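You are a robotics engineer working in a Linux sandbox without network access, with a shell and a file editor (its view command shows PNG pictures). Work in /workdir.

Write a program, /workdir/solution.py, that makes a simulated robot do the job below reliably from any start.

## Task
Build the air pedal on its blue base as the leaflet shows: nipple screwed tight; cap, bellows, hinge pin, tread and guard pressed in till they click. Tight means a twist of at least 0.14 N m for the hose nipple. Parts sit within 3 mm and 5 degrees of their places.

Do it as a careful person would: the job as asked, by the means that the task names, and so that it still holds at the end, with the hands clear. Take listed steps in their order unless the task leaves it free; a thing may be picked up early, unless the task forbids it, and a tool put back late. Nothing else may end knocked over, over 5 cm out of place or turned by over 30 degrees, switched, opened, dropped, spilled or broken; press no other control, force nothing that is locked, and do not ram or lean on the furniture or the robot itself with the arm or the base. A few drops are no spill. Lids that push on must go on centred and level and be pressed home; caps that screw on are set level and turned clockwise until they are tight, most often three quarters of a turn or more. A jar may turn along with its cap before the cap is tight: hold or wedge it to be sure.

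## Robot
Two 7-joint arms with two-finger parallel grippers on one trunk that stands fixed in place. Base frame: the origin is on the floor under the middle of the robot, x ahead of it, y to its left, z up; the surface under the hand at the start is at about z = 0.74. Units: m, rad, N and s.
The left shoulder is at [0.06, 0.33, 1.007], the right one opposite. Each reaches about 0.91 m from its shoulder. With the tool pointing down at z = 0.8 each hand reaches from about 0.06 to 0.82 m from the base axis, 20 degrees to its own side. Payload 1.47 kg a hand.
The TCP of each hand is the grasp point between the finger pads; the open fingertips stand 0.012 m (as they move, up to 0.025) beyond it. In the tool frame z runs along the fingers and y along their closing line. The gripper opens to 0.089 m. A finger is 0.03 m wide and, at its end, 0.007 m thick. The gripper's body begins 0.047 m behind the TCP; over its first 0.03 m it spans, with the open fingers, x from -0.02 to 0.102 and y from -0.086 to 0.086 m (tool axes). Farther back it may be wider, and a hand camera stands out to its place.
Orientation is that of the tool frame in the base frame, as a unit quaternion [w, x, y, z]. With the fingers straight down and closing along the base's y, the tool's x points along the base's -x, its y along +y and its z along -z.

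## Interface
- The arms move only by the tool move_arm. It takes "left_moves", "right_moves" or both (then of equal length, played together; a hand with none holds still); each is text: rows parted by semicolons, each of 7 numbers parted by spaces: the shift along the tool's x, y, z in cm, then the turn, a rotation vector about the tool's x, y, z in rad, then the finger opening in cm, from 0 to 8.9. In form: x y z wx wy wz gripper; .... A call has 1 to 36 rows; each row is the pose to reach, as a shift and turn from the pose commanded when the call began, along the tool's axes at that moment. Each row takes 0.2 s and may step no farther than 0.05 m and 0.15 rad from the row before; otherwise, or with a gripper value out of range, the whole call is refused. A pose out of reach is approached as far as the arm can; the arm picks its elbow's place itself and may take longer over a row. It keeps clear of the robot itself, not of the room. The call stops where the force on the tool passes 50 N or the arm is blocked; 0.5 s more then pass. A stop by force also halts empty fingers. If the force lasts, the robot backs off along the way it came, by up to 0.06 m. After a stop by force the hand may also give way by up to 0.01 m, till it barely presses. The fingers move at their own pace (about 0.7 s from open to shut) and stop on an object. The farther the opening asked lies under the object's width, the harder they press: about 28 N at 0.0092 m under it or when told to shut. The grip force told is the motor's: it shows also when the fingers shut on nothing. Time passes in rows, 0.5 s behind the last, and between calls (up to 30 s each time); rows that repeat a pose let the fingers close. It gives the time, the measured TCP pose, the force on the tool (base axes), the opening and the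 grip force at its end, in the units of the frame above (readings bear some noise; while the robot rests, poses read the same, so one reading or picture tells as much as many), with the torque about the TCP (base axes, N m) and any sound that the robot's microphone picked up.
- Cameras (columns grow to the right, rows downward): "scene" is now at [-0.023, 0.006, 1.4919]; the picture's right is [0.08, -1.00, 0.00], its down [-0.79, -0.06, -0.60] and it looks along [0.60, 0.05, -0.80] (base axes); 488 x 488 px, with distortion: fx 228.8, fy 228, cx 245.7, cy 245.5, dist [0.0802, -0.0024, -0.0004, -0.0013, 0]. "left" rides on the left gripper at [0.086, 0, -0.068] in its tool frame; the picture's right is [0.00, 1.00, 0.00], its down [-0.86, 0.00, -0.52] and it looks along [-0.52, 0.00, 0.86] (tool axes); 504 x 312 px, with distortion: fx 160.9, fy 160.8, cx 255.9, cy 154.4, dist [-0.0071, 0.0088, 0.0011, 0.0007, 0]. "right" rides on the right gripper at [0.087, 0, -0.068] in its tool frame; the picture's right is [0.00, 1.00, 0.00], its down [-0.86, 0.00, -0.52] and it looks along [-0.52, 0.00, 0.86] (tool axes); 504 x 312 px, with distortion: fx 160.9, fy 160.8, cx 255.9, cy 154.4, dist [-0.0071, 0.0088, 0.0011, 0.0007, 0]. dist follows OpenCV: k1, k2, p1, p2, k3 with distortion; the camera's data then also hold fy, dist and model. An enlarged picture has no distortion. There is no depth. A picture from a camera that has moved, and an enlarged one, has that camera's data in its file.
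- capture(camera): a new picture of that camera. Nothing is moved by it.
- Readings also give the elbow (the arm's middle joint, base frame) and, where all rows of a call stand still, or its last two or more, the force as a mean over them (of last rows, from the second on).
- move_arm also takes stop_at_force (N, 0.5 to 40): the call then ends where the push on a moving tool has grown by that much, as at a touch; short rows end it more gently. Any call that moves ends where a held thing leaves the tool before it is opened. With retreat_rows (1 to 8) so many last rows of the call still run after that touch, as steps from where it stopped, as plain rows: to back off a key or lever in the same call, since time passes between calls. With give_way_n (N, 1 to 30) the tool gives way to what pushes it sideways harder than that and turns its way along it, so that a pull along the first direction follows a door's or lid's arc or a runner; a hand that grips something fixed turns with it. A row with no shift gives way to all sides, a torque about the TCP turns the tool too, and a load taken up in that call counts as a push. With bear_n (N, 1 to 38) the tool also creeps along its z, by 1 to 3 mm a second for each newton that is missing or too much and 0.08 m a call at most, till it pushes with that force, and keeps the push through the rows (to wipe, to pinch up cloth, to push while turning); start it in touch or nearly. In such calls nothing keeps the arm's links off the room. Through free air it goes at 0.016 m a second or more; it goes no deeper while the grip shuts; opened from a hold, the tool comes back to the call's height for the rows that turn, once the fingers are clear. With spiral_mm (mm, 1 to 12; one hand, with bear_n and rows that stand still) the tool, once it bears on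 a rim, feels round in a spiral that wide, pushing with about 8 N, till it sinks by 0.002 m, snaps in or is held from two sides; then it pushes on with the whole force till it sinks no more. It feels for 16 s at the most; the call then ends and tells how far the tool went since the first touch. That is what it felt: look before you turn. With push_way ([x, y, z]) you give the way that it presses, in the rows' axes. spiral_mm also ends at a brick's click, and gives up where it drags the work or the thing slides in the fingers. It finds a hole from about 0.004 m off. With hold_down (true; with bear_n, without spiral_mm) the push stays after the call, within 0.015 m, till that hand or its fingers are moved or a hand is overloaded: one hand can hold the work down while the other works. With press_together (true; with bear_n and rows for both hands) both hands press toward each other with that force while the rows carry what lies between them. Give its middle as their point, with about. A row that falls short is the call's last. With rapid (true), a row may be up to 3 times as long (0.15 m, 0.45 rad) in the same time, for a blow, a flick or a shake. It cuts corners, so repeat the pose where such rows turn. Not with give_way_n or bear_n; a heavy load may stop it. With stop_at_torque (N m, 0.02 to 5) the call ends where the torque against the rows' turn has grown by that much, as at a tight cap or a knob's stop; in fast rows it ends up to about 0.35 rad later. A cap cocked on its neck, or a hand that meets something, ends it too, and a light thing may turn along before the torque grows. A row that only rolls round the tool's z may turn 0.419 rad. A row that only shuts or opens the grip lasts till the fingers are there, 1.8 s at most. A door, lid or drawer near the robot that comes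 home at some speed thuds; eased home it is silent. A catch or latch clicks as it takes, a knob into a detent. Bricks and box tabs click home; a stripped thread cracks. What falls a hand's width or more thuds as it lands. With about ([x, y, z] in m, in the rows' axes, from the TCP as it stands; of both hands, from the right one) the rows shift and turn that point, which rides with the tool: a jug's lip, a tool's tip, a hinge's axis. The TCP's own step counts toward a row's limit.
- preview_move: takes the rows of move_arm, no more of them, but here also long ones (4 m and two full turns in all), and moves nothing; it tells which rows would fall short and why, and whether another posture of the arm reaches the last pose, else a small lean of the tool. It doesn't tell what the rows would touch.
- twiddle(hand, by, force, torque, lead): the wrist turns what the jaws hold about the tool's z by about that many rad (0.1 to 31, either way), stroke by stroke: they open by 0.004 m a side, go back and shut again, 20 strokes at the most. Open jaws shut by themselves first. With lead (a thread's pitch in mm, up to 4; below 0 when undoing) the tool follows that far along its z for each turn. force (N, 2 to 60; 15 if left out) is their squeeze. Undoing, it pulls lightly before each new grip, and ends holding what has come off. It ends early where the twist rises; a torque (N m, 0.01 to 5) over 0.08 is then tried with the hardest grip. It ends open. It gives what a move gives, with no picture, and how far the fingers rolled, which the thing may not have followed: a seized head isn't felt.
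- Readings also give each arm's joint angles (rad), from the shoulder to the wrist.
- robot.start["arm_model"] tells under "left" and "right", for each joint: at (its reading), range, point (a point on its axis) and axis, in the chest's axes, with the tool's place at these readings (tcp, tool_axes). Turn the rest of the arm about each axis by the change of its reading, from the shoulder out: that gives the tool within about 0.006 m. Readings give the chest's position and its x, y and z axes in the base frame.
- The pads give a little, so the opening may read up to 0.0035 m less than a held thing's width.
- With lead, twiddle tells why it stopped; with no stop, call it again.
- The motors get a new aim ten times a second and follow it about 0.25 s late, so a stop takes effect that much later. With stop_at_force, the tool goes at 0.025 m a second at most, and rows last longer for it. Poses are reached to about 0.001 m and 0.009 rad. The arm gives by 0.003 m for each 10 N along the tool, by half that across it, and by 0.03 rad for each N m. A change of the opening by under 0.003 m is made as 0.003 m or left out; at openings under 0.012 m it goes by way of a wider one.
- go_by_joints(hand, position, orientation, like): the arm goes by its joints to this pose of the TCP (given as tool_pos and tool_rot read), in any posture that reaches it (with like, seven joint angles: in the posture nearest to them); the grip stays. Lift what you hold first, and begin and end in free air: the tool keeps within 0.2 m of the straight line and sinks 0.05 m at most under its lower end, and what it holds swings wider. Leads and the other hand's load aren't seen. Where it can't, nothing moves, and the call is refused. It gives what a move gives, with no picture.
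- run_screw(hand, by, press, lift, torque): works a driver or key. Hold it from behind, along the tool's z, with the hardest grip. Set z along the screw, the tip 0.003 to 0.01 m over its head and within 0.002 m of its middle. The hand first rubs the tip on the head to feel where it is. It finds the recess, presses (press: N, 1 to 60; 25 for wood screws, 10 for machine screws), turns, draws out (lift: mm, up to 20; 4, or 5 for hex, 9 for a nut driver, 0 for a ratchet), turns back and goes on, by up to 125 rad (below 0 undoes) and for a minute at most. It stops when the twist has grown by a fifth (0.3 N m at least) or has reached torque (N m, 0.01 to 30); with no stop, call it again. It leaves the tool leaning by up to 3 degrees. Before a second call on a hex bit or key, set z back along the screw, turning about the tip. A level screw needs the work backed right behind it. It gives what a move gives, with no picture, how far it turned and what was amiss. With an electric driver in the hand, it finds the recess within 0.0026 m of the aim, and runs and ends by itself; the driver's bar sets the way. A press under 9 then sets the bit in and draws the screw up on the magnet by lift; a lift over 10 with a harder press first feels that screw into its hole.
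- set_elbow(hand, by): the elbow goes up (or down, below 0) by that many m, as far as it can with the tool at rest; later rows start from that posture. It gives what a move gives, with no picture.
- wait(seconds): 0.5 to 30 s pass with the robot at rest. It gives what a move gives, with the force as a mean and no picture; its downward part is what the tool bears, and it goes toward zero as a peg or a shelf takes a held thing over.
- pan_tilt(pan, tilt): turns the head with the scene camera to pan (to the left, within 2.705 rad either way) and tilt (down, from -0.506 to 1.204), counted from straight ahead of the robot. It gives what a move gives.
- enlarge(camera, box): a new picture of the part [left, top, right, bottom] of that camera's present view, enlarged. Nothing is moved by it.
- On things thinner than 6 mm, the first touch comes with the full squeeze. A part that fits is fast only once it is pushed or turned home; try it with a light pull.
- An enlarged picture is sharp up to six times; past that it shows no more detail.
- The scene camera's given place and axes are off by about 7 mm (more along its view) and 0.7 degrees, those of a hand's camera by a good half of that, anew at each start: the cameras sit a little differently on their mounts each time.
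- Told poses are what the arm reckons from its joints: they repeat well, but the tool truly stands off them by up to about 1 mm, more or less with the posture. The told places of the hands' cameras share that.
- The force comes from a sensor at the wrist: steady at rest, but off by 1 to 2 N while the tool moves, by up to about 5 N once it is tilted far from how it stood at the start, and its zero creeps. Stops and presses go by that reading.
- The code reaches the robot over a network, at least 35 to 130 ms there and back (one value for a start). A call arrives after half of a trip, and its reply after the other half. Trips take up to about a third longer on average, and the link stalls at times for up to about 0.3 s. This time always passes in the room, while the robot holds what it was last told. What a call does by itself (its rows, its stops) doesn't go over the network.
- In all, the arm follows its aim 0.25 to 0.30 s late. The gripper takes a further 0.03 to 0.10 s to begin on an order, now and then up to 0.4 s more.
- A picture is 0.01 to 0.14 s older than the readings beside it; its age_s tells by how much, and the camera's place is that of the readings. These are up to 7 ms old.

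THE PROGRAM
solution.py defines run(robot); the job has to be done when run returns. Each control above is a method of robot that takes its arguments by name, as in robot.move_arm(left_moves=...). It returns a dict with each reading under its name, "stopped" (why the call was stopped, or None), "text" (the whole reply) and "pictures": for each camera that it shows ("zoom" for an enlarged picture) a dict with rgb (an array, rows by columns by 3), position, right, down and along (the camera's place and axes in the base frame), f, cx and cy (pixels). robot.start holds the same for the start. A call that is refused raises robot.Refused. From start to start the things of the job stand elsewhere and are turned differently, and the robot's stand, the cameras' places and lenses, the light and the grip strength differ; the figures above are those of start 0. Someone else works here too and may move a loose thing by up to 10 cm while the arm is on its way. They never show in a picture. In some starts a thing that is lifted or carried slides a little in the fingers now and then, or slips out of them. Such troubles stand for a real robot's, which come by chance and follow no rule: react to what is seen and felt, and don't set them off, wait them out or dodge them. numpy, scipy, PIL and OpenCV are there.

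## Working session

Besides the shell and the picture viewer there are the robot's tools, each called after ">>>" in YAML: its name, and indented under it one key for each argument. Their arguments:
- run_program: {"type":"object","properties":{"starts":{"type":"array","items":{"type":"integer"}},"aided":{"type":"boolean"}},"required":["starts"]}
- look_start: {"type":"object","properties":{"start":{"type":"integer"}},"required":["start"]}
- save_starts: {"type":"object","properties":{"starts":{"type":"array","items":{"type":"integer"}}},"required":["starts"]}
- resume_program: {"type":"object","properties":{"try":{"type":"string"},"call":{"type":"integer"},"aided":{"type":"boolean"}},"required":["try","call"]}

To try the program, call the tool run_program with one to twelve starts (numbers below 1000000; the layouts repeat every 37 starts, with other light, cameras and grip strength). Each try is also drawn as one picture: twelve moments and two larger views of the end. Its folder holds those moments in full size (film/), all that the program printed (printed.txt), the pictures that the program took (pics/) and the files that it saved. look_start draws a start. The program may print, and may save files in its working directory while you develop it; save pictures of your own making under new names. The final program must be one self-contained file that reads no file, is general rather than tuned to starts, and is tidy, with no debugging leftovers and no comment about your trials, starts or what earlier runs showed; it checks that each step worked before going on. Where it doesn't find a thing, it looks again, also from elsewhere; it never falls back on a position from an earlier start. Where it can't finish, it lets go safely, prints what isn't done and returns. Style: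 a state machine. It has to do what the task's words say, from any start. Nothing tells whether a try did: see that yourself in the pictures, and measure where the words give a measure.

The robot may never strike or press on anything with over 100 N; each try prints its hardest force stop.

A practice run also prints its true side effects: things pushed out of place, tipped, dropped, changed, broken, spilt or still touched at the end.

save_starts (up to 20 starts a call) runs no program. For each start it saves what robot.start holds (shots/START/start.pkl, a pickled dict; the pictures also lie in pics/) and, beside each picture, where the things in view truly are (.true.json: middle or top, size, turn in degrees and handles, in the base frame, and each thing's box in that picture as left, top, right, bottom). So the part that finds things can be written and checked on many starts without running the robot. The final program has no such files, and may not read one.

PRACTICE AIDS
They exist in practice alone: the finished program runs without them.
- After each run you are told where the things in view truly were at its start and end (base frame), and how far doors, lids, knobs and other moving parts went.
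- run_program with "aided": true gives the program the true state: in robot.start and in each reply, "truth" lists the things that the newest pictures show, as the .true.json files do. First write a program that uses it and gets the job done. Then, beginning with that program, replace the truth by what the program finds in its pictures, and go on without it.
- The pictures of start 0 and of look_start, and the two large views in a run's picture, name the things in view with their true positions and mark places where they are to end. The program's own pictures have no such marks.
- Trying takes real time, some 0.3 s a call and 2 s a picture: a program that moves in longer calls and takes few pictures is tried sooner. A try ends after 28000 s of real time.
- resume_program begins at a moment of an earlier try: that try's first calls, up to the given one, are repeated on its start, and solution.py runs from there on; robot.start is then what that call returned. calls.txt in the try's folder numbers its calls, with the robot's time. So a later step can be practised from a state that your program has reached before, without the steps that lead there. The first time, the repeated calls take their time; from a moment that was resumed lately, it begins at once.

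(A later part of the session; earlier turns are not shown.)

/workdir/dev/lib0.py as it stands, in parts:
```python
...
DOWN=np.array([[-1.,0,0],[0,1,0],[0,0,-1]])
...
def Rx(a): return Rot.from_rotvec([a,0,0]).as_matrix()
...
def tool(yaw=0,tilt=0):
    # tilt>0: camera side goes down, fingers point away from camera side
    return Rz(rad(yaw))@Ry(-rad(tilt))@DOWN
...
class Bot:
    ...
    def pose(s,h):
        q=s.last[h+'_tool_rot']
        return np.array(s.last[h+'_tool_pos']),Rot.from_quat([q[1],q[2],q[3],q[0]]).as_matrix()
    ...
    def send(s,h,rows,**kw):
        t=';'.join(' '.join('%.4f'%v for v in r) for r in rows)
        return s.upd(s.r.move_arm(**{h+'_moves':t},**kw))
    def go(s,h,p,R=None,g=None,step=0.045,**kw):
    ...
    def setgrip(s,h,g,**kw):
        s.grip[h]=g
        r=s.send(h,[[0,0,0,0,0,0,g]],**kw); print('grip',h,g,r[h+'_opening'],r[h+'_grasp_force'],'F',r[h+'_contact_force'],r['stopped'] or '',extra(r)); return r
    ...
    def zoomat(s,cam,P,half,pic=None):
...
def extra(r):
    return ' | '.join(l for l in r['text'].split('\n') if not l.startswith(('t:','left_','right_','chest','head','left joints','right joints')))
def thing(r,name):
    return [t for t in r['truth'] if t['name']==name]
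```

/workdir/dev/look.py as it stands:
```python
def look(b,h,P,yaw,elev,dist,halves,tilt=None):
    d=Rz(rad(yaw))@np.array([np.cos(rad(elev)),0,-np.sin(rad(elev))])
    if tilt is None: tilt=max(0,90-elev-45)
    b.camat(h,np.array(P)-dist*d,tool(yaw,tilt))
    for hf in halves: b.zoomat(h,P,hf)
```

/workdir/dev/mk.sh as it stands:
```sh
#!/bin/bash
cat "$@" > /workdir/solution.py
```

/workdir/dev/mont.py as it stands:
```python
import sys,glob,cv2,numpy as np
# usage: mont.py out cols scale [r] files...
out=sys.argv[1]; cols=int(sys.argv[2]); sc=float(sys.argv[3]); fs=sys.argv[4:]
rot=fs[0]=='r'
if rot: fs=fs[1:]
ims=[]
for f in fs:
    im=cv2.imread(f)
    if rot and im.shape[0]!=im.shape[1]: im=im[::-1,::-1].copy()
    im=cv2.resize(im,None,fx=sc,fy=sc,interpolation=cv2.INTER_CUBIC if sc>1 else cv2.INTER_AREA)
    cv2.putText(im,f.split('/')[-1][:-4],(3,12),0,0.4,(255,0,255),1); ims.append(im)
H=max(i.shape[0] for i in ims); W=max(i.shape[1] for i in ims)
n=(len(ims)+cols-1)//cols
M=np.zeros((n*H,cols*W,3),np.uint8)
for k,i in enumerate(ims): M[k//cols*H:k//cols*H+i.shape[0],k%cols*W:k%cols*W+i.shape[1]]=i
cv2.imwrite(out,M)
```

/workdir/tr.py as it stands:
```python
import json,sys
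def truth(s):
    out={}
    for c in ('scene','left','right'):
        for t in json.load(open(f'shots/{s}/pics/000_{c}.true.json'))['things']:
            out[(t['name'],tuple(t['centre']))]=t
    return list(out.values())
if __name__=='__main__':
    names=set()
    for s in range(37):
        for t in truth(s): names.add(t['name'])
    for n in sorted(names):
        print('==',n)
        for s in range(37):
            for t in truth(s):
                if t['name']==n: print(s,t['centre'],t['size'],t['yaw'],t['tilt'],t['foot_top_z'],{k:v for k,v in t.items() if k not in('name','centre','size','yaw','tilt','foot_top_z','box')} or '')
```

```bash
cd /workdir; d=$(ls -d runs/*|tail -1); python3 dev/mont.py /tmp/m.png 3 1 r $(ls $d/pics/*.png | grep -v 000_)
```

```text
(no output)
```

View /tmp/m.png

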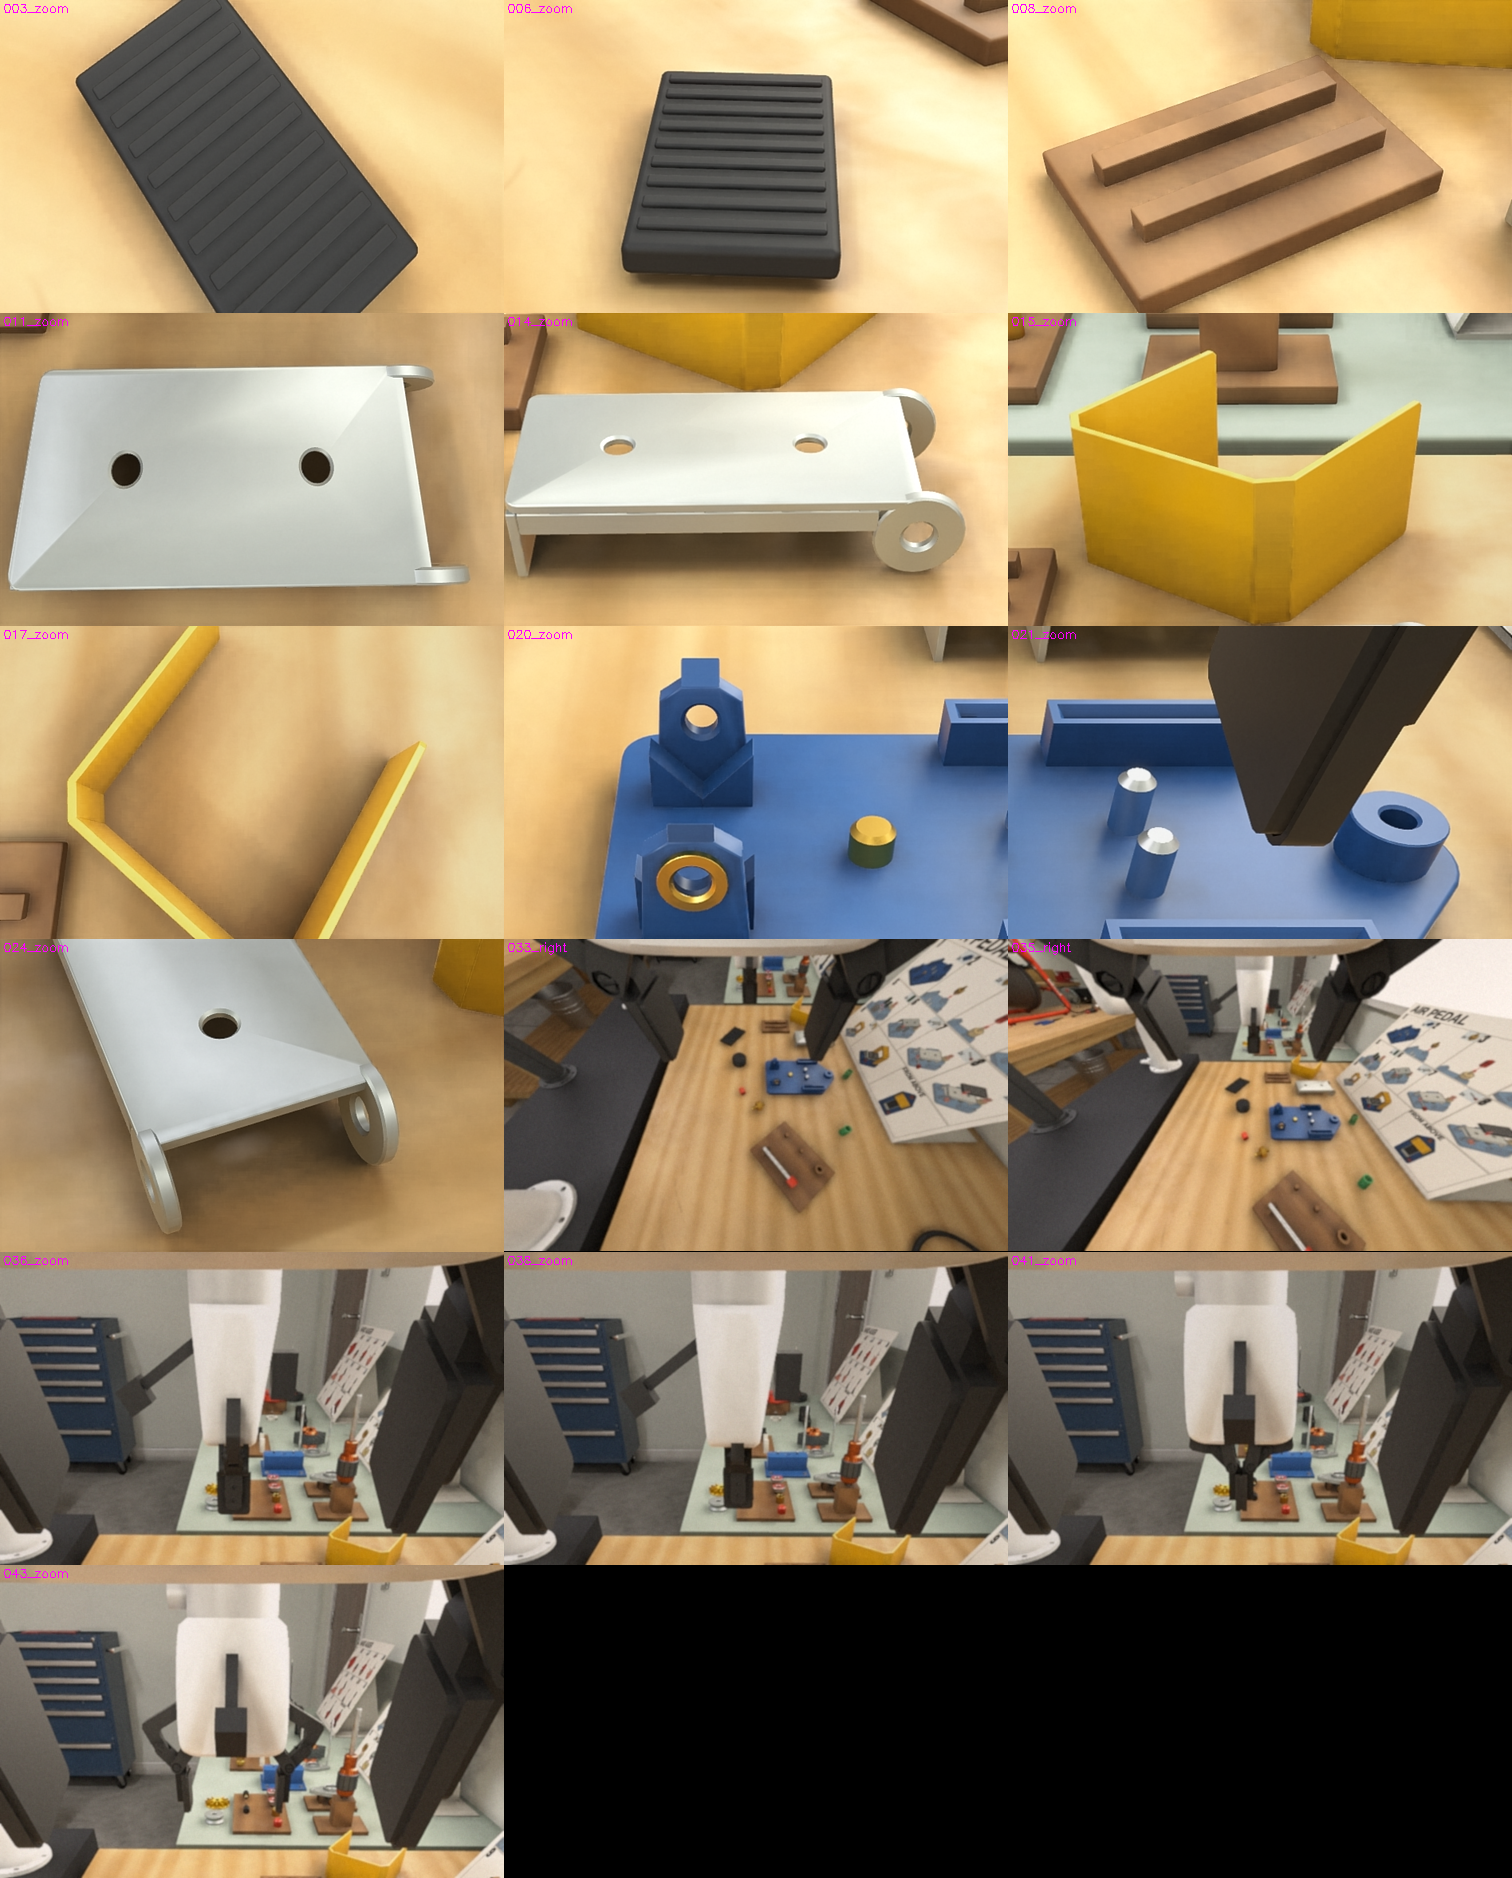

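```bash
cd /workdir; python3 - <<'E'
import cv2,numpy as np
ims=[]
for s in range(1,21):
    im=cv2.imread(f'shots/{s}/pics/000_scene.png')[110:340,80:440]
    cv2.putText(im,str(s),(3,12),0,0.5,(255,0,255),1); ims.append(im)
M=np.vstack([np.hstack(ims[i*4:i*4+4]) for i in range(5)])
cv2.imwrite('/tmp/m.png',M)
import pickle
for s in range(37):
    d=pickle.load(open(f'shots/{s}/start.pkl','rb'))
    print(s,d['left_tool_pos'],d['right_tool_pos'],d['left_joint angles'][6],d['right_joint angles'][6],d['chest position'],d['head pan, tilt'],d['pictures']['scene']['position'],d['pictures']['scene']['f'],d['pictures']['left']['f'],d['pictures']['right']['f'],d['left_tool_rot'])
E
```

```text
0 [0.4357, 0.1561, 1.0657] [0.3621, -0.1483, 1.083] -2.66 -2.433 [0.0, 0.0, 1.007] [0.075, 0.922] [-0.023   0.006   1.4919] 228.8 160.9 160.9 [0.0, 0.0, 1.0, 0.0]
1 [0.3988, 0.2342, 1.0496] [0.4387, -0.1488, 1.0618] -2.742 -2.447 [-0.0001, -0.0, 1.007] [0.038, 0.93] [-0.0233  0.003   1.4913] 238.3 160.9 160.9 [-0.001, 0.0, 1.0, 0.0]
2 [0.3792, 0.0983, 1.0802] [0.4088, -0.2169, 1.0571] -2.485 -2.421 [0.0001, 0.0001, 1.0069] [-0.185, 0.904] [-0.023  -0.0149  1.4934] 221.2 160.9 160.9 [0.0, 0.0, 1.0, 0.0]
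3 [0.5382, 0.3248, 1.033] [0.4448, -0.1266, 1.0514] -2.646 -2.616 [-0.0001, 0.0001, 1.007] [0.002, 0.902] [-2.1600e-02  1.0000e-04  1.4933e+00] 225.4 160.9 160.9 [0.001, -0.001, 1.0, 0.0]
4 [0.3897, 0.035, 1.0636] [0.4306, -0.3679, 1.0027] -2.428 2.735 [0.0001, -0.0001, 1.007] [-0.105, 0.883] [-0.0208 -0.0085  1.495 ] 219.8 160.9 160.9 [0.001, 0.0, 1.0, 0.0]
5 [0.4402, 0.1427, 1.0553] [0.5797, -0.288, 0.999] -2.635 -2.621 [-0.0001, 0.0, 1.0069] [-0.04, 0.881] [-0.0203 -0.0033  1.4951] 192.4 160.9 160.9 [0.0, 0.0, 1.0, 0.0]
6 [0.4351, 0.1555, 1.0043] [0.4245, -0.1834, 1.0378] -2.662 -2.433 [-0.0, -0.0001, 1.0068] [-0.047, 0.986] [-0.0271 -0.0036  1.4869] 188.2 160.9 160.9 [-0.001, 0.0, 1.0, 0.0]
7 [0.3761, 0.1095, 1.0711] [0.4453, -0.2498, 1.0161] -2.416 -2.367 [0.0001, -0.0, 1.007] [-0.117, 0.923] [-0.0234 -0.0092  1.4918] 184.0 160.9 160.9 [0.0, -0.001, 1.0, 0.0]
8 [0.5381, 0.2055, 0.99] [0.4237, -0.1858, 1.0628] -2.487 -2.428 [0.0, -0.0, 1.0069] [0.211, 1.009] [-0.0302  0.0154  1.4852] 222.0 160.9 160.9 [0.0, -0.001, 1.0, 0.0]
9 [0.4387, 0.1465, 1.0175] [0.4248, -0.1831, 1.0682] -2.651 -2.429 [0.0001, 0.0, 1.0068] [0.016, 0.925] [-2.2900e-02  1.3000e-03  1.4917e+00] 189.9 160.9 160.9 [0.0, 0.0, 1.0, 0.0]
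10 [0.3839, 0.0771, 1.0732] [0.4577, -0.2958, 0.9817] -2.471 -2.623 [0.0, -0.0001, 1.0068] [-0.197, 0.935] [-0.0252 -0.0153  1.4908] 191.4 160.9 160.9 [0.0, -0.001, 1.0, 0.0]
11 [0.5661, 0.3159, 0.9993] [0.4382, -0.1484, 1.0263] -2.524 -2.468 [-0.0, -0.0002, 1.0068] [0.138, 0.892] [-0.0217  0.0111  1.4943] 239.5 160.9 160.9 [0.001, -0.001, 1.0, 0.0]
12 [0.4432, 0.1323, 0.9904] [0.4205, -0.1932, 1.0193] -2.637 -2.423 [0.0001, 0.0001, 1.0069] [-0.18, 0.796] [-0.0168 -0.0154  1.5024] 184.6 160.9 160.9 [-0.001, -0.001, 1.0, -0.001]
13 [0.4363, 0.1548, 1.0173] [0.4046, -0.2235, 1.0888] -2.66 -2.423 [-0.0001, -0.0002, 1.007] [0.0, 0.941] [-0.024  -0.      1.4904] 228.1 160.9 160.9 [0.0, -0.001, 1.0, 0.0]
14 [0.4444, 0.1283, 0.9963] [0.4005, -0.2322, 1.0496] -2.623 -2.419 [-0.0001, -0.0001, 1.0071] [-0.168, 0.944] [-0.0253 -0.0129  1.4901] 183.2 160.9 160.9 [0.0, -0.001, 1.0, 0.0]
15 [0.4332, 0.1625, 0.9953] [0.4284, -0.1745, 1.0062] -2.67 -2.438 [0.0001, -0.0, 1.0071] [-0.162, 0.791] [-0.0163 -0.014   1.5029] 178.0 160.9 160.9 [0.0, 0.0, 1.0, 0.0]
16 [0.4147, 0.2053, 1.0669] [0.442, -0.1373, 1.032] -2.714 -2.484 [-0.0001, -0.0001, 1.0071] [0.134, 0.876] [-0.0207  0.011   1.4956] 203.0 160.9 160.9 [0.0, -0.001, 1.0, 0.0]
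17 [0.4745, 0.2447, 1.0105] [0.4491, -0.1132, 1.0228] -2.538 -2.627 [-0.0, 0.0, 1.0071] [0.138, 0.939] [-0.0246  0.0107  1.4905] 193.0 160.9 160.9 [0.001, 0.0, 1.0, 0.0]
18 [0.3774, 0.1057, 1.0848] [0.5657, -0.3244, 1.0294] -2.491 -2.655 [0.0001, 0.0002, 1.0069] [0.047, 0.911] [-0.0221  0.0038  1.4928] 201.9 160.9 160.9 [0.0, 0.0, 1.0, 0.0]
19 [0.4328, 0.1631, 1.0752] [0.4415, -0.1403, 0.999] -2.669 -2.567 [-0.0001, 0.0, 1.0071] [0.098, 0.885] [-0.0209  0.0079  1.4948] 226.1 160.9 160.9 [0.0, 0.0, 1.0, 0.0]
20 [0.4189, 0.1978, 1.0278] [0.4807, -0.096, 1.0778] -2.381 -2.634 [-0.0, -0.0, 1.0071] [0.241, 0.866] [-0.0191  0.0204  1.4934] 207.9 160.9 160.9 [0.001, -0.001, 1.0, 0.0]
21 [0.3885, 0.0503, 1.0885] [0.4578, -0.2808, 1.0374] -2.435 -2.409 [0.0001, -0.0002, 1.007] [-0.213, 0.937] [-0.0255 -0.0165  1.4906] 193.1 160.9 160.9 [0.0, -0.001, 1.0, 0.0]
22 [0.4034, 0.2262, 1.0736] [0.4411, -0.1387, 1.058] -2.738 -2.482 [0.0001, 0.0001, 1.0071] [0.037, 0.897] [-0.0212  0.003   1.4939] 222.8 160.9 160.9 [0.0, 0.001, 1.0, 0.0]
23 [0.4186, 0.1973, 1.0766] [0.5006, -0.2009, 0.9918] -2.705 -2.859 [-0.0, -0.0002, 1.007] [-0.108, 0.913] [-0.0226 -0.0086  1.4927] 163.4 160.9 160.9 [0.0, 0.0, 1.0, 0.0]
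24 [0.4414, 0.1386, 1.0044] [0.4752, -0.2692, 0.9907] -2.644 -2.686 [-0.0002, -0.0002, 1.0069] [-0.033, 0.81] [-0.0162 -0.0028  1.5011] 197.1 160.9 160.9 [0.0, 0.0, 1.0, 0.001]
25 [0.4637, 0.2651, 0.9806] [0.4163, -0.2022, 1.0591] -2.529 -2.423 [-0.0002, 0.0001, 1.007] [0.115, 0.97] [-0.0264  0.0087  1.4881] 211.3 160.9 160.9 [0.001, -0.001, 1.0, 0.0]
26 [0.4358, 0.1568, 1.0391] [0.4204, -0.1934, 1.0139] -2.66 -2.423 [0.0001, 0.0, 1.0071] [-0.093, 0.939] [-0.0243 -0.0073  1.4904] 189.2 160.9 160.9 [0.0, -0.001, 1.0, 0.0]
27 [0.4541, 0.0897, 1.0422] [0.4236, -0.286, 1.0257] -2.595 -2.625 [0.0001, -0.0001, 1.007] [-0.031, 0.871] [-0.0196 -0.0027  1.4961] 225.8 160.9 160.9 [0.0, 0.0, 1.0, 0.0]
28 [0.4698, 0.3401, 1.0262] [0.4339, -0.161, 0.9981] -2.758 -2.456 [-0.0, 0.0001, 1.007] [0.192, 1.002] [-0.0294  0.0141  1.4857] 211.3 160.9 160.9 [0.001, -0.001, 1.0, 0.0]
29 [0.4303, 0.1704, 1.0603] [0.4195, -0.196, 1.0273] -2.676 -2.428 [-0.0001, 0.0002, 1.0068] [-0.024, 0.939] [-0.0239 -0.002   1.4906] 234.6 160.9 160.9 [0.0, 0.0, 1.0, 0.0]
30 [0.4915, 0.2107, 0.9959] [0.4042, -0.2255, 1.0886] -2.536 -2.424 [0.0, -0.0001, 1.007] [0.01, 0.852] [-1.8600e-02  8.0000e-04  1.4975e+00] 189.5 160.9 160.9 [0.002, -0.002, 1.0, 0.0]
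31 [0.4884, 0.2407, 0.9912] [0.4143, -0.2067, 1.0808] -2.712 -2.433 [-0.0001, 0.0001, 1.007] [-0.009, 0.757] [-1.3200e-02 -8.0000e-04  1.5056e+00] 236.4 160.9 160.9 [0.001, 0.0, 1.0, 0.0]
32 [0.3608, 0.1526, 1.0875] [0.4141, -0.2059, 1.06] -2.417 -2.423 [0.0, 0.0001, 1.007] [-0.024, 0.824] [-0.017  -0.0021  1.4999] 189.0 160.9 160.9 [0.0, -0.001, 1.0, 0.0]
33 [0.4343, 0.1602, 0.9918] [0.4418, -0.1377, 1.044] -2.669 -2.482 [0.0001, 0.0001, 1.007] [0.147, 0.902] [-0.0224  0.0117  1.4935] 164.4 160.9 160.9 [0.001, 0.0, 1.0, -0.001]
34 [0.438, 0.1492, 1.0278] [0.3863, -0.2558, 1.0515] -2.653 -2.426 [0.0002, 0.0, 1.0071] [-0.122, 0.958] [-0.0257 -0.0095  1.489 ] 196.5 160.9 160.9 [0.0, 0.0, 1.0, 0.0]
35 [0.4286, 0.1744, 1.0796] [0.4466, -0.2146, 1.0086] -2.683 -2.323 [0.0, 0.0, 1.007] [0.199, 0.904] [-0.0233  0.0159  1.4932] 205.3 160.9 160.9 [0.0, -0.001, 1.0, 0.0]
36 [0.4372, 0.1522, 1.0696] [0.4377, -0.1493, 1.0091] -2.656 -2.468 [-0.0001, 0.0001, 1.007] [0.054, 0.88] [-0.0202  0.0045  1.4953] 231.7 160.9 160.9 [0.0, -0.001, 1.0, 0.0]
```

View /tmp/m.png

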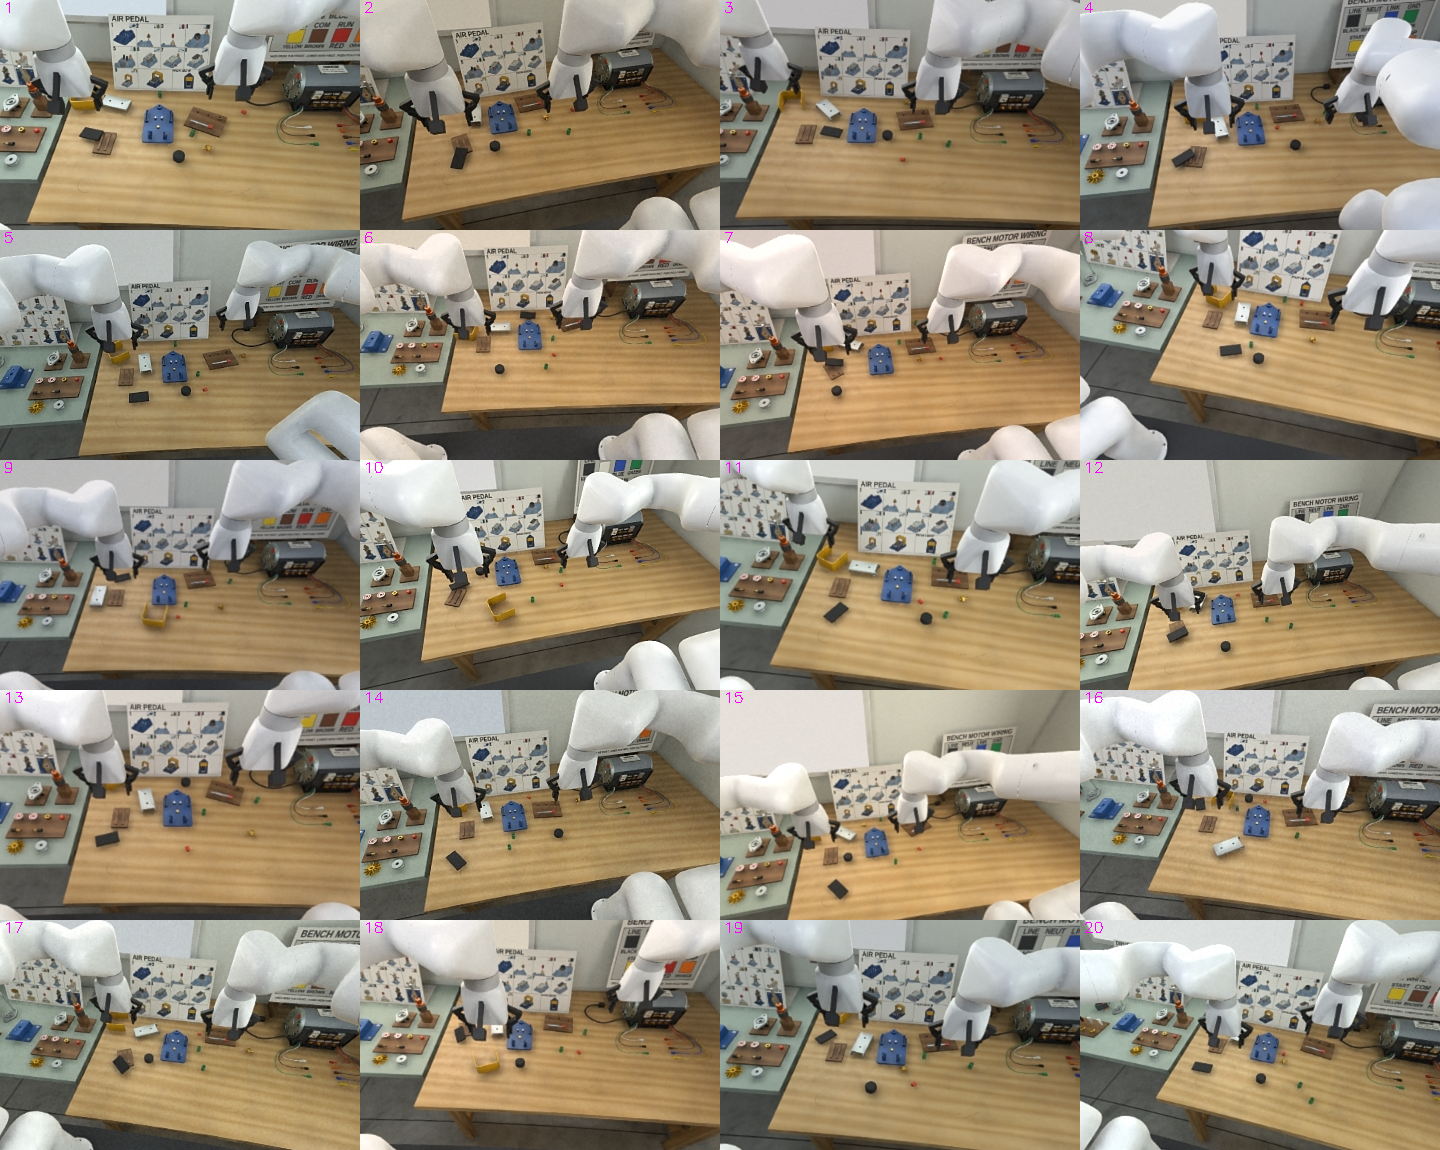

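```bash
cd /workdir; cat > dev/e4.py <<'E'
def run(robot):
    b=Bot(robot); h='right'
    b.go('left',[0.35,0.35,1.05],tool(0))
    p0,R0=b.pose(h); pc=p0.copy(); Rc=DOWN.copy()
    def cmd(p,R,g=8.9,hold=0,**kw):
        nonlocal pc,Rc
        d=Rc.T@(np.array(p)-pc); w=Rot.from_matrix(Rc.T@R).as_rotvec()
        n=max(1,int(np.ceil(max(np.linalg.norm(d)/0.045,np.linalg.norm(w)/0.14))))
        rows=[list(d*100*k/n)+list(w*k/n)+[g] for k in range(1,n+1)]
        rows+=[rows[-1]]*hold
        r=b.send(h,rows,**kw); pc=np.array(p,float); Rc=R
        pp,RR=b.pose(h); print('t',r['t'],'cmd',pc,'err',(pp-pc)*1000,Rot.from_matrix(RR@Rc.T).as_rotvec(),r[h+'_contact_force'],r['stopped'],extra(r))
    cmd([0.45,-0.2,0.9],DOWN)
    cmd([0.45,-0.2,0.9],DOWN)
    for k in range(1,5): cmd([0.45+0.0003*k,-0.2,0.9],DOWN)
    for k in range(1,4): cmd([0.4512,-0.2+0.0005*k,0.9],DOWN)
    for k in range(1,4): cmd([0.4512,-0.1985,0.9],Rx(0.003*k)@DOWN)
    cmd([0.4,-0.3,0.85],tool(-60,-30))
    cmd([0.4,-0.3,0.85],tool(-60,-30),hold=3)
    cmd([0.4,-0.3,0.84],tool(-60,-30))
    cmd([0.4,-0.3,0.83],tool(-60,-30))
    cmd([0.35,-0.25,0.8],DOWN)
    for g in (8.9,6,4,2.4,1.5,0):
        b.go(h,[0.35,-0.25,0.775],DOWN,g)
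        r=b.go(h,[0.35,-0.25,0.745],DOWN,g,stop_at_force=3)
        print('touch',g,r[h+'_tool_pos'],r[h+'_contact_force'],r['t'])
        r=b.send(h,[[0,0,-1,0,0,0,g]]); print('  up 1cm',r[h+'_tool_pos'])
    b.go(h,[0.5,-0.15,0.85],DOWN,0)
    b.go(h,[0.58,-0.085,0.85],DOWN,0)
    b.go(h,[0.58,-0.085,0.769],DOWN,0)
    r=b.go(h,[0.58,-0.05,0.769],DOWN,0,stop_at_force=15); print(r['text'])
    b.go(h,[0.58,-0.09,0.80],DOWN,0)
    r=robot.capture(camera='scene'); print(thing(r,'pedal base'))
E
dev/mk.sh dev/lib0.py dev/look.py dev/e4.py
```

```text
(no output)
```

>>> run_program:
  starts: [0]
  aided: true

```text
start 0: the program ran to its end; ended at 48 s after 42 calls; force stops 2, the hardest at 50 N; side effects: none; picture: runs/007_start0/film.png
truly, at the start (base frame, m): return spring middle [0.729, 0.003, 0.755], turned -79.0 degrees; return spring middle [0.673, -0.165, 0.755], turned -70.0 degrees; pedal treadle middle [0.663, 0.154, 0.753], turned 91.0 degrees; hose nipple middle [0.471, -0.1, 0.752], turned -156.0 degrees; dust cap middle [0.429, -0.05, 0.747], turned -69.0 degrees; air bellows middle [0.416, 0.058, 0.755], turned -24.0 degrees; hinge pin middle [0.51, -0.241, 0.757], turned -40.0 degrees; ribbed tread middle [0.389, 0.177, 0.746], turned 147.0 degrees; toe guard middle [0.661, 0.289, 0.765], turned -36.0 degrees; tread rest middle [0.54, 0.235, 0.748], turned -90.0 degrees; pedal base middle [0.594, 0.0, 0.763], turned -90.0 degrees; pedal parts board middle [0.54, -0.23, 0.75], turned -51.0 degrees; shaft cap middle [0.532, 0.464, 0.756], turned -90.0 degrees
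truly, at the end (base frame, m): return spring middle [0.729, 0.003, 0.755], turned -79.0 degrees; return spring middle [0.673, -0.165, 0.755], turned -70.0 degrees; pedal treadle middle [0.663, 0.154, 0.753], turned 91.0 degrees; hose nipple middle [0.471, -0.1, 0.752], turned -156.0 degrees; dust cap middle [0.429, -0.05, 0.747], turned -69.0 degrees; air bellows middle [0.416, 0.058, 0.755], turned -24.0 degrees; hinge pin middle [0.51, -0.241, 0.757], turned -40.0 degrees; ribbed tread middle [0.389, 0.177, 0.746], turned 147.0 degrees; toe guard middle [0.661, 0.289, 0.765], turned -36.0 degrees; pedal base middle [0.594, 0.002, 0.763], turned -90.0 degrees; pedal parts board middle [0.54, -0.23, 0.75], turned -51.0 degrees; leaflet middle [0.871, 0.022, 0.873], turned -89.0 degrees; tread rest middle [0.54, 0.235, 0.748], turned -90.0 degrees; belt pulley middle [0.403, 0.505, 0.749], turned -90.0 degrees; bench motor cord middle [0.751, -0.409, 0.753]; shaft cap middle [0.532, 0.464, 0.756], turned -90.0 degrees
; the commanded pose now lies on the row's line, as far along as the tool got stops so far: 2, the hardest at 50 N | stopped in row 1 (right hand): the force on the tool changed by as much as was asked; the commanded pose now lies on the row's line, as far along as the tool got
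touch 0 [0.3504, -0.2497, 0.7642] [0.9, 0.5, 1.3] 39.9
  up 1cm [0.3496, -0.2501, 0.7743]
go right [ 0.5  -0.15  0.85] err [ 0.6  0.7 -0.8] ang 0.011 F [-0.1, 0.5, 0.3] open 0.0  stops so far: 2, the hardest at 50 N
go right [ 0.58  -0.085  0.85 ] err [ 0.4 -0.3  0.6] ang 0.005 F [0.7, 0.3, 0.3] open 0.0  stops so far: 2, the hardest at 50 N
go right [ 0.58  -0.085  0.769] err [0.8 0.1 0.3] ang 0.006 F [-0.1, 0.5, 1.1] open 0.0  stops so far: 2, the hardest at 50 N
go right [ 0.58  -0.05   0.769] err [ -1.3 -14.9  -0.8] ang 0.009 F [0.7, 0.4, 0.3] open 0.0 stopped in row 1 (right hand): the force on the tool changed by as much as was asked; the commanded pose now lies on the row's line, as far along as the tool got stops so far: 2, the hardest at 50 N | stopped in row 1 (right hand): the force on the tool changed by as much as was asked; the commanded pose now lies on the row's line, as far along as the tool got
t: 46.6
left_tool_pos: [0.3498, 0.3496, 1.0498]
left_tool_rot: [0.0, -0.001, 1.0, 0.0]
left_contact_force: [-0.2, -0.5, 0.0]
left_ft_torque: [0.06, -0.03, 0.01]
left_opening: 0.0888
left_grasp_force: 0.0
left_joint angles: [0.51, -0.728, -0.407, 2.365, -0.267, 1.466, -2.913]
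left_elbow: [-0.0679, 0.426, 1.2583]
right_tool_pos: [0.5787, -0.0649, 0.7682]
right_tool_rot: [-0.003, 0.001, 1.0, -0.003]
right_contact_force: [0.7, 0.4, 0.3]
right_ft_torque: [-0.07, 0.1, -0.01]
right_opening: 0.0
right_grasp_force: 22.6
right_joint angles: [0.834, 0.688, -0.419, 1.735, 0.363, 0.803, -2.896]
right_elbow: [0.2259, -0.179, 1.2029]
right joints allow a turn about the tool's z of: [6.283, -0.873]
chest position: [0.0, 0.0, 1.007]
chest axes: [[1.0, 0.0001, 0.0], [-0.0001, 1.0, 0.0], [0.0, 0.0, 1.0]]
head pan, tilt: [0.075, 0.922]
stops so far: 2, the hardest at 50 N
stopped in row 1 (right hand): the force on the tool changed by as much as was asked; the commanded pose now lies on the row's line, as far along as the tool got
go right [ 0.58 -0.09  0.8 ] err [ 0.5 -0.5  0.2] ang 0.010 F [-0.1, 0.1, 0.1] open 0.0  stops so far: 2, the hardest at 50 N
[{'name': 'pedal base', 'centre': [0.594, 0.002, 0.763], 'size': [0.12, 0.198, 0.047], 'yaw': -90.0, 'tilt': 0, 'foot_top_z': [0.74, 0.787]}]
```

```bash
cd /workdir; d=$(ls -d runs/*|tail -1); cat $d/printed.txt | grep -v -e ^left -e ^chest| cut -c1-330
```

```text
go left [0.35 0.35 1.05] err [-1.  -0.5  0. ] ang 0.006 F [-0.1, -0.7, 0.1] open 0.0888  
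t 3.2 cmd [ 0.45 -0.2   0.9 ] err [ 0.  -0.5 -0.3] [-0.002  0.004  0.002] [0.3, 0.4, 0.3] None 
t 4.1 cmd [ 0.45 -0.2   0.9 ] err [-0.2 -0.3 -0.1] [0.    0.    0.002] [0.1, 0.3, 0.3] None 
t 4.9 cmd [ 0.4503 -0.2     0.9   ] err [-0.4 -0.3 -0.1] [0.    0.    0.002] [0.2, 0.2, 0.3] None 
t 5.7 cmd [ 0.4506 -0.2     0.9   ] err [ 0.3 -0.6  0. ] [0.    0.    0.002] [0.4, 0.0, 0.2] None 
t 6.5 cmd [ 0.4509 -0.2     0.9   ] err [ 0.  -0.5  0. ] [0.    0.    0.002] [0.4, 0.0, 0.2] None 
t 7.3 cmd [ 0.4512 -0.2     0.9   ] err [-0.3 -0.5  0. ] [0.    0.    0.002] [0.4, -0.1, 0.3] None 
t 8.1 cmd [ 0.4512 -0.1995  0.9   ] err [-0.2  0.3  0. ] [0.    0.    0.002] [0.4, 0.1, 0.3] None 
t 8.9 cmd [ 0.4512 -0.199   0.9   ] err [-0.2 -0.3  0. ] [0.    0.    0.002] [0.4, 0.1, 0.3] None 
t 9.7 cmd [ 0.4512 -0.1985  0.9   ] err [0.4 0.3 0. ] [0.    0.    0.002] [0.2, 0.2, 0.3] None 
t 10.5 cmd [ 0.4512 -0.1985  0.9   ] err [0.4 0.3 0.1] [-0.003 -0.     0.002] [0.2, 0.2, 0.3] None 
t 11.3 cmd [ 0.4512 -0.1985  0.9   ] err [0.5 0.1 0.1] [ 0.002 -0.     0.002] [0.1, 0.0, 0.5] None 
t 12.1 cmd [ 0.4512 -0.1985  0.9   ] err [0.4 0.2 0.1] [-0.001 -0.     0.002] [0.1, 0.1, 0.4] None 
t 14.5 cmd [ 0.4  -0.3   0.85] err [-0.2  0.2 -0.2] [-0.0017 -0.0041 -0.0021] [0.1, 0.1, 0.1] None 
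t 15.9 cmd [ 0.4  -0.3   0.85] err [0.  0.3 0. ] [-0.0037 -0.0058  0.0024] [0.1, 0.0, 0.2] None 
t 16.7 cmd [ 0.4  -0.3   0.84] err [ 0.6 -0.8 -0.1] [-0.0039 -0.0051 -0.0002] [-0.1, 0.3, 0.3] None 
t 17.5 cmd [ 0.4  -0.3   0.83] err [-0.1 -0.9 -0.3] [-0.0039 -0.0051 -0.0002] [-0.1, 0.1, 0.0] None 
t 19.9 cmd [ 0.35 -0.25  0.8 ] err [0.  0.6 0.3] [-0.002  0.     0.004] [0.2, 0.4, 0.7] None 
go right [ 0.35  -0.25   0.775] err [-0.2 -0.6 -0.7] ang 0.003 F [0.1, 0.1, 0.5] open 0.0888  
go right [ 0.35  -0.25   0.745] err [ 0.8 -0.2  7.2] ang 0.002 F [0.6, -0.2, 1.0] open 0.0888 stopped in row 1 (right hand): the force on the tool changed by as much as was asked; the commanded pose now lies on the row's line, as far along as the tool got stopped in row 1 (right hand): the force on the tool changed by as much as
touch 8.9 [0.3508, -0.2502, 0.7522] [0.6, -0.2, 1.0] 22.6
  up 1cm [0.3503, -0.2501, 0.7617]
go right [ 0.35  -0.25   0.775] err [ 0.2 -0.1  0.6] ang 0.000 F [0.3, 0.3, 0.5] open 0.0599  
go right [ 0.35  -0.25   0.745] err [ 0.   0.3 16.3] ang 0.000 F [0.1, 0.2, 0.9] open 0.0596 stopped in row 1 (right hand): the force on the tool changed by as much as was asked; the commanded pose now lies on the row's line, as far along as the tool got stopped in row 1 (right hand): the force on the tool changed by as much as 
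touch 6 [0.35, -0.2497, 0.7613] [0.1, 0.2, 0.9] 26.3
  up 1cm [0.3503, -0.2502, 0.7711]
go right [ 0.35  -0.25   0.775] err [-0.6 -0.5 -0.1] ang 0.002 F [0.1, 0.1, 0.3] open 0.0396  
go right [ 0.35  -0.25   0.745] err [-0.2  1.1 19.1] ang 0.002 F [0.3, 0.1, 0.8] open 0.0396 stopped in row 1 (right hand): the force on the tool passed its limit at 50 N (the readings are from after the stop); the commanded pose is now the measured one stops so far: 1, the hardest at 50 N | stopped in row 1 (right hand): the fo
touch 4 [0.3498, -0.2489, 0.7641] [0.3, 0.1, 0.8] 29.8
  up 1cm [0.3491, -0.2489, 0.7741]
go right [ 0.35  -0.25   0.775] err [0.7 0.  0.1] ang 0.002 F [0.1, 0.3, 0.1] open 0.0237  stops so far: 1, the hardest at 50 N
go right [ 0.35  -0.25   0.745] err [ 0.7  0.5 20.3] ang 0.002 F [0.1, 0.3, 1.4] open 0.0237 stopped in row 1 (right hand): the force on the tool changed by as much as was asked; the commanded pose now lies on the row's line, as far along as the tool got stops so far: 1, the hardest at 50 N | stopped in row 1 (right hand): the f
touch 2.4 [0.3507, -0.2495, 0.7653] [0.1, 0.3, 1.4] 33.3
  up 1cm [0.3501, -0.2508, 0.7748]
go right [ 0.35  -0.25   0.775] err [0.1 0.1 0.6] ang 0.002 F [0.6, 0.1, 0.7] open 0.0148  stops so far: 1, the hardest at 50 N
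go right [ 0.35  -0.25   0.745] err [ 0.   1.7 20.3] ang 0.002 F [0.3, 0.2, 0.3] open 0.0148 stopped in row 1 (right hand): the force on the tool passed its limit at 50 N (the readings are from after the stop); the commanded pose is now the measured one stops so far: 2, the hardest at 50 N | stopped in row 1 (right hand): the fo
touch 1.5 [0.35, -0.2483, 0.7653] [0.3, 0.2, 0.3] 36.4
  up 1cm [0.3499, -0.2483, 0.7751]
go right [ 0.35  -0.25   0.775] err [ 0.9 -0.5  0.2] ang 0.002 F [0.5, 0.2, 0.3] open 0.0  stops so far: 2, the hardest at 50 N
go right [ 0.35  -0.25   0.745] err [ 0.4  0.3 19.2] ang 0.002 F [0.9, 0.5, 1.3] open 0.0 stopped in row 1 (right hand): the force on the tool changed by as much as was asked; the commanded pose now lies on the row's line, as far along as the tool got stops so far: 2, the hardest at 50 N | stopped in row 1 (right hand): the forc
touch 0 [0.3504, -0.2497, 0.7642] [0.9, 0.5, 1.3] 39.9
  up 1cm [0.3496, -0.2501, 0.7743]
go right [ 0.5  -0.15  0.85] err [ 0.6  0.7 -0.8] ang 0.011 F [-0.1, 0.5, 0.3] open 0.0  stops so far: 2, the hardest at 50 N
go right [ 0.58  -0.085  0.85 ] err [ 0.4 -0.3  0.6] ang 0.005 F [0.7, 0.3, 0.3] open 0.0  stops so far: 2, the hardest at 50 N
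go right [ 0.58  -0.085  0.769] err [0.8 0.1 0.3] ang 0.006 F [-0.1, 0.5, 1.1] open 0.0  stops so far: 2, the hardest at 50 N
go right [ 0.58  -0.05   0.769] err [ -1.3 -14.9  -0.8] ang 0.009 F [0.7, 0.4, 0.3] open 0.0 stopped in row 1 (right hand): the force on the tool changed by as much as was asked; the commanded pose now lies on the row's line, as far along as the tool got stops so far: 2, the hardest at 50 N | stopped in row 1 (right hand): the f
t: 46.6
right_tool_pos: [0.5787, -0.0649, 0.7682]
right_tool_rot: [-0.003, 0.001, 1.0, -0.003]
right_contact_force: [0.7, 0.4, 0.3]
right_ft_torque: [-0.07, 0.1, -0.01]
right_opening: 0.0
right_grasp_force: 22.6
right_joint angles: [0.834, 0.688, -0.419, 1.735, 0.363, 0.803, -2.896]
right_elbow: [0.2259, -0.179, 1.2029]
right joints allow a turn about the tool's z of: [6.283, -0.873]
head pan, tilt: [0.075, 0.922]
stops so far: 2, the hardest at 50 N
stopped in row 1 (right hand): the force on the tool changed by as much as was asked; the commanded pose now lies on the row's line, as far along as the tool got
go right [ 0.58 -0.09  0.8 ] err [ 0.5 -0.5  0.2] ang 0.010 F [-0.1, 0.1, 0.1] open 0.0  stops so far: 2, the hardest at 50 N
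[{'name': 'pedal base', 'centre': [0.594, 0.002, 0.763], 'size': [0.12, 0.198, 0.047], 'yaw': -90.0, 'tilt': 0, 'foot_top_z': [0.74, 0.787]}]
```

```bash
cd /workdir
cat > dev/e5.py <<'E'
def run(robot):
    b=Bot(robot); h='left'
    b.go('right',[0.3,-0.4,1.05],tool(0))
    B=np.array([0.594,0,0.755])
    def multi(P,yaw,el,dist,hf,offs=(),hf2=42):
        look(b,h,P,yaw,el,dist,[hf])
        for o in offs: b.zoomat(h,np.array(P)+o,hf2)
    o3=([-0.06,0,0.01],[0.0,0,0],[0.06,0,0])
    multi(B,0,80,0.24,110,o3)
    multi(B,0,40,0.27,70,o3[::2])
    multi(B,80,85,0.22,90,o3)
    multi(B,90,35,0.27,70,o3[::2])
    b.go(h,[0.55,0,0.95],tool(130))
    multi(B,180,85,0.22,110,o3)
    multi(B,270,85,0.22,90,o3)
    multi(B,270,35,0.27,70,o3[::2])
    T=[0.663,0.154,0.753]
    multi(T,270,80,0.2,65)
    multi(T,270,25,0.3,42)
    multi([0.661,0.289,0.765],270,85,0.25,80)
    multi([0.661,0.289,0.765],300,40,0.3,60)
    multi([0.729,0.003,0.755],320,40,0.2,42)
    b.go(h,[0.45,0.1,0.95],tool(270))
    multi([0.389,0.177,0.746],330,85,0.2,60)
    multi([0.389,0.177,0.746],237,20,0.25,42,[],42)
    multi([0.416,0.058,0.755],237,25,0.2,42)
    multi([0.416,0.058,0.755],237,85,0.16,42)
    multi([0.471,-0.1,0.752],290,85,0.15,42)
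    multi([0.471,-0.1,0.752],290,45,0.18,42)
    multi([0.429,-0.05,0.747],290,85,0.15,42)
    multi([0.429,-0.05,0.747],200,45,0.18,42)
    multi([0.429,-0.05,0.747],110,40,0.18,42)
    b.go(h,[0.40,-0.05,0.90],tool(0))
    for g in (8.9,6,3,0):
        b.setgrip(h,g)
        robot.enlarge(camera=h,box=[150,160,360,290])
    robot.enlarge(camera=h,box=[210,170,300,226])
E
dev/mk.sh dev/lib0.py dev/look.py dev/e5.py
```

```text
(no output)
```

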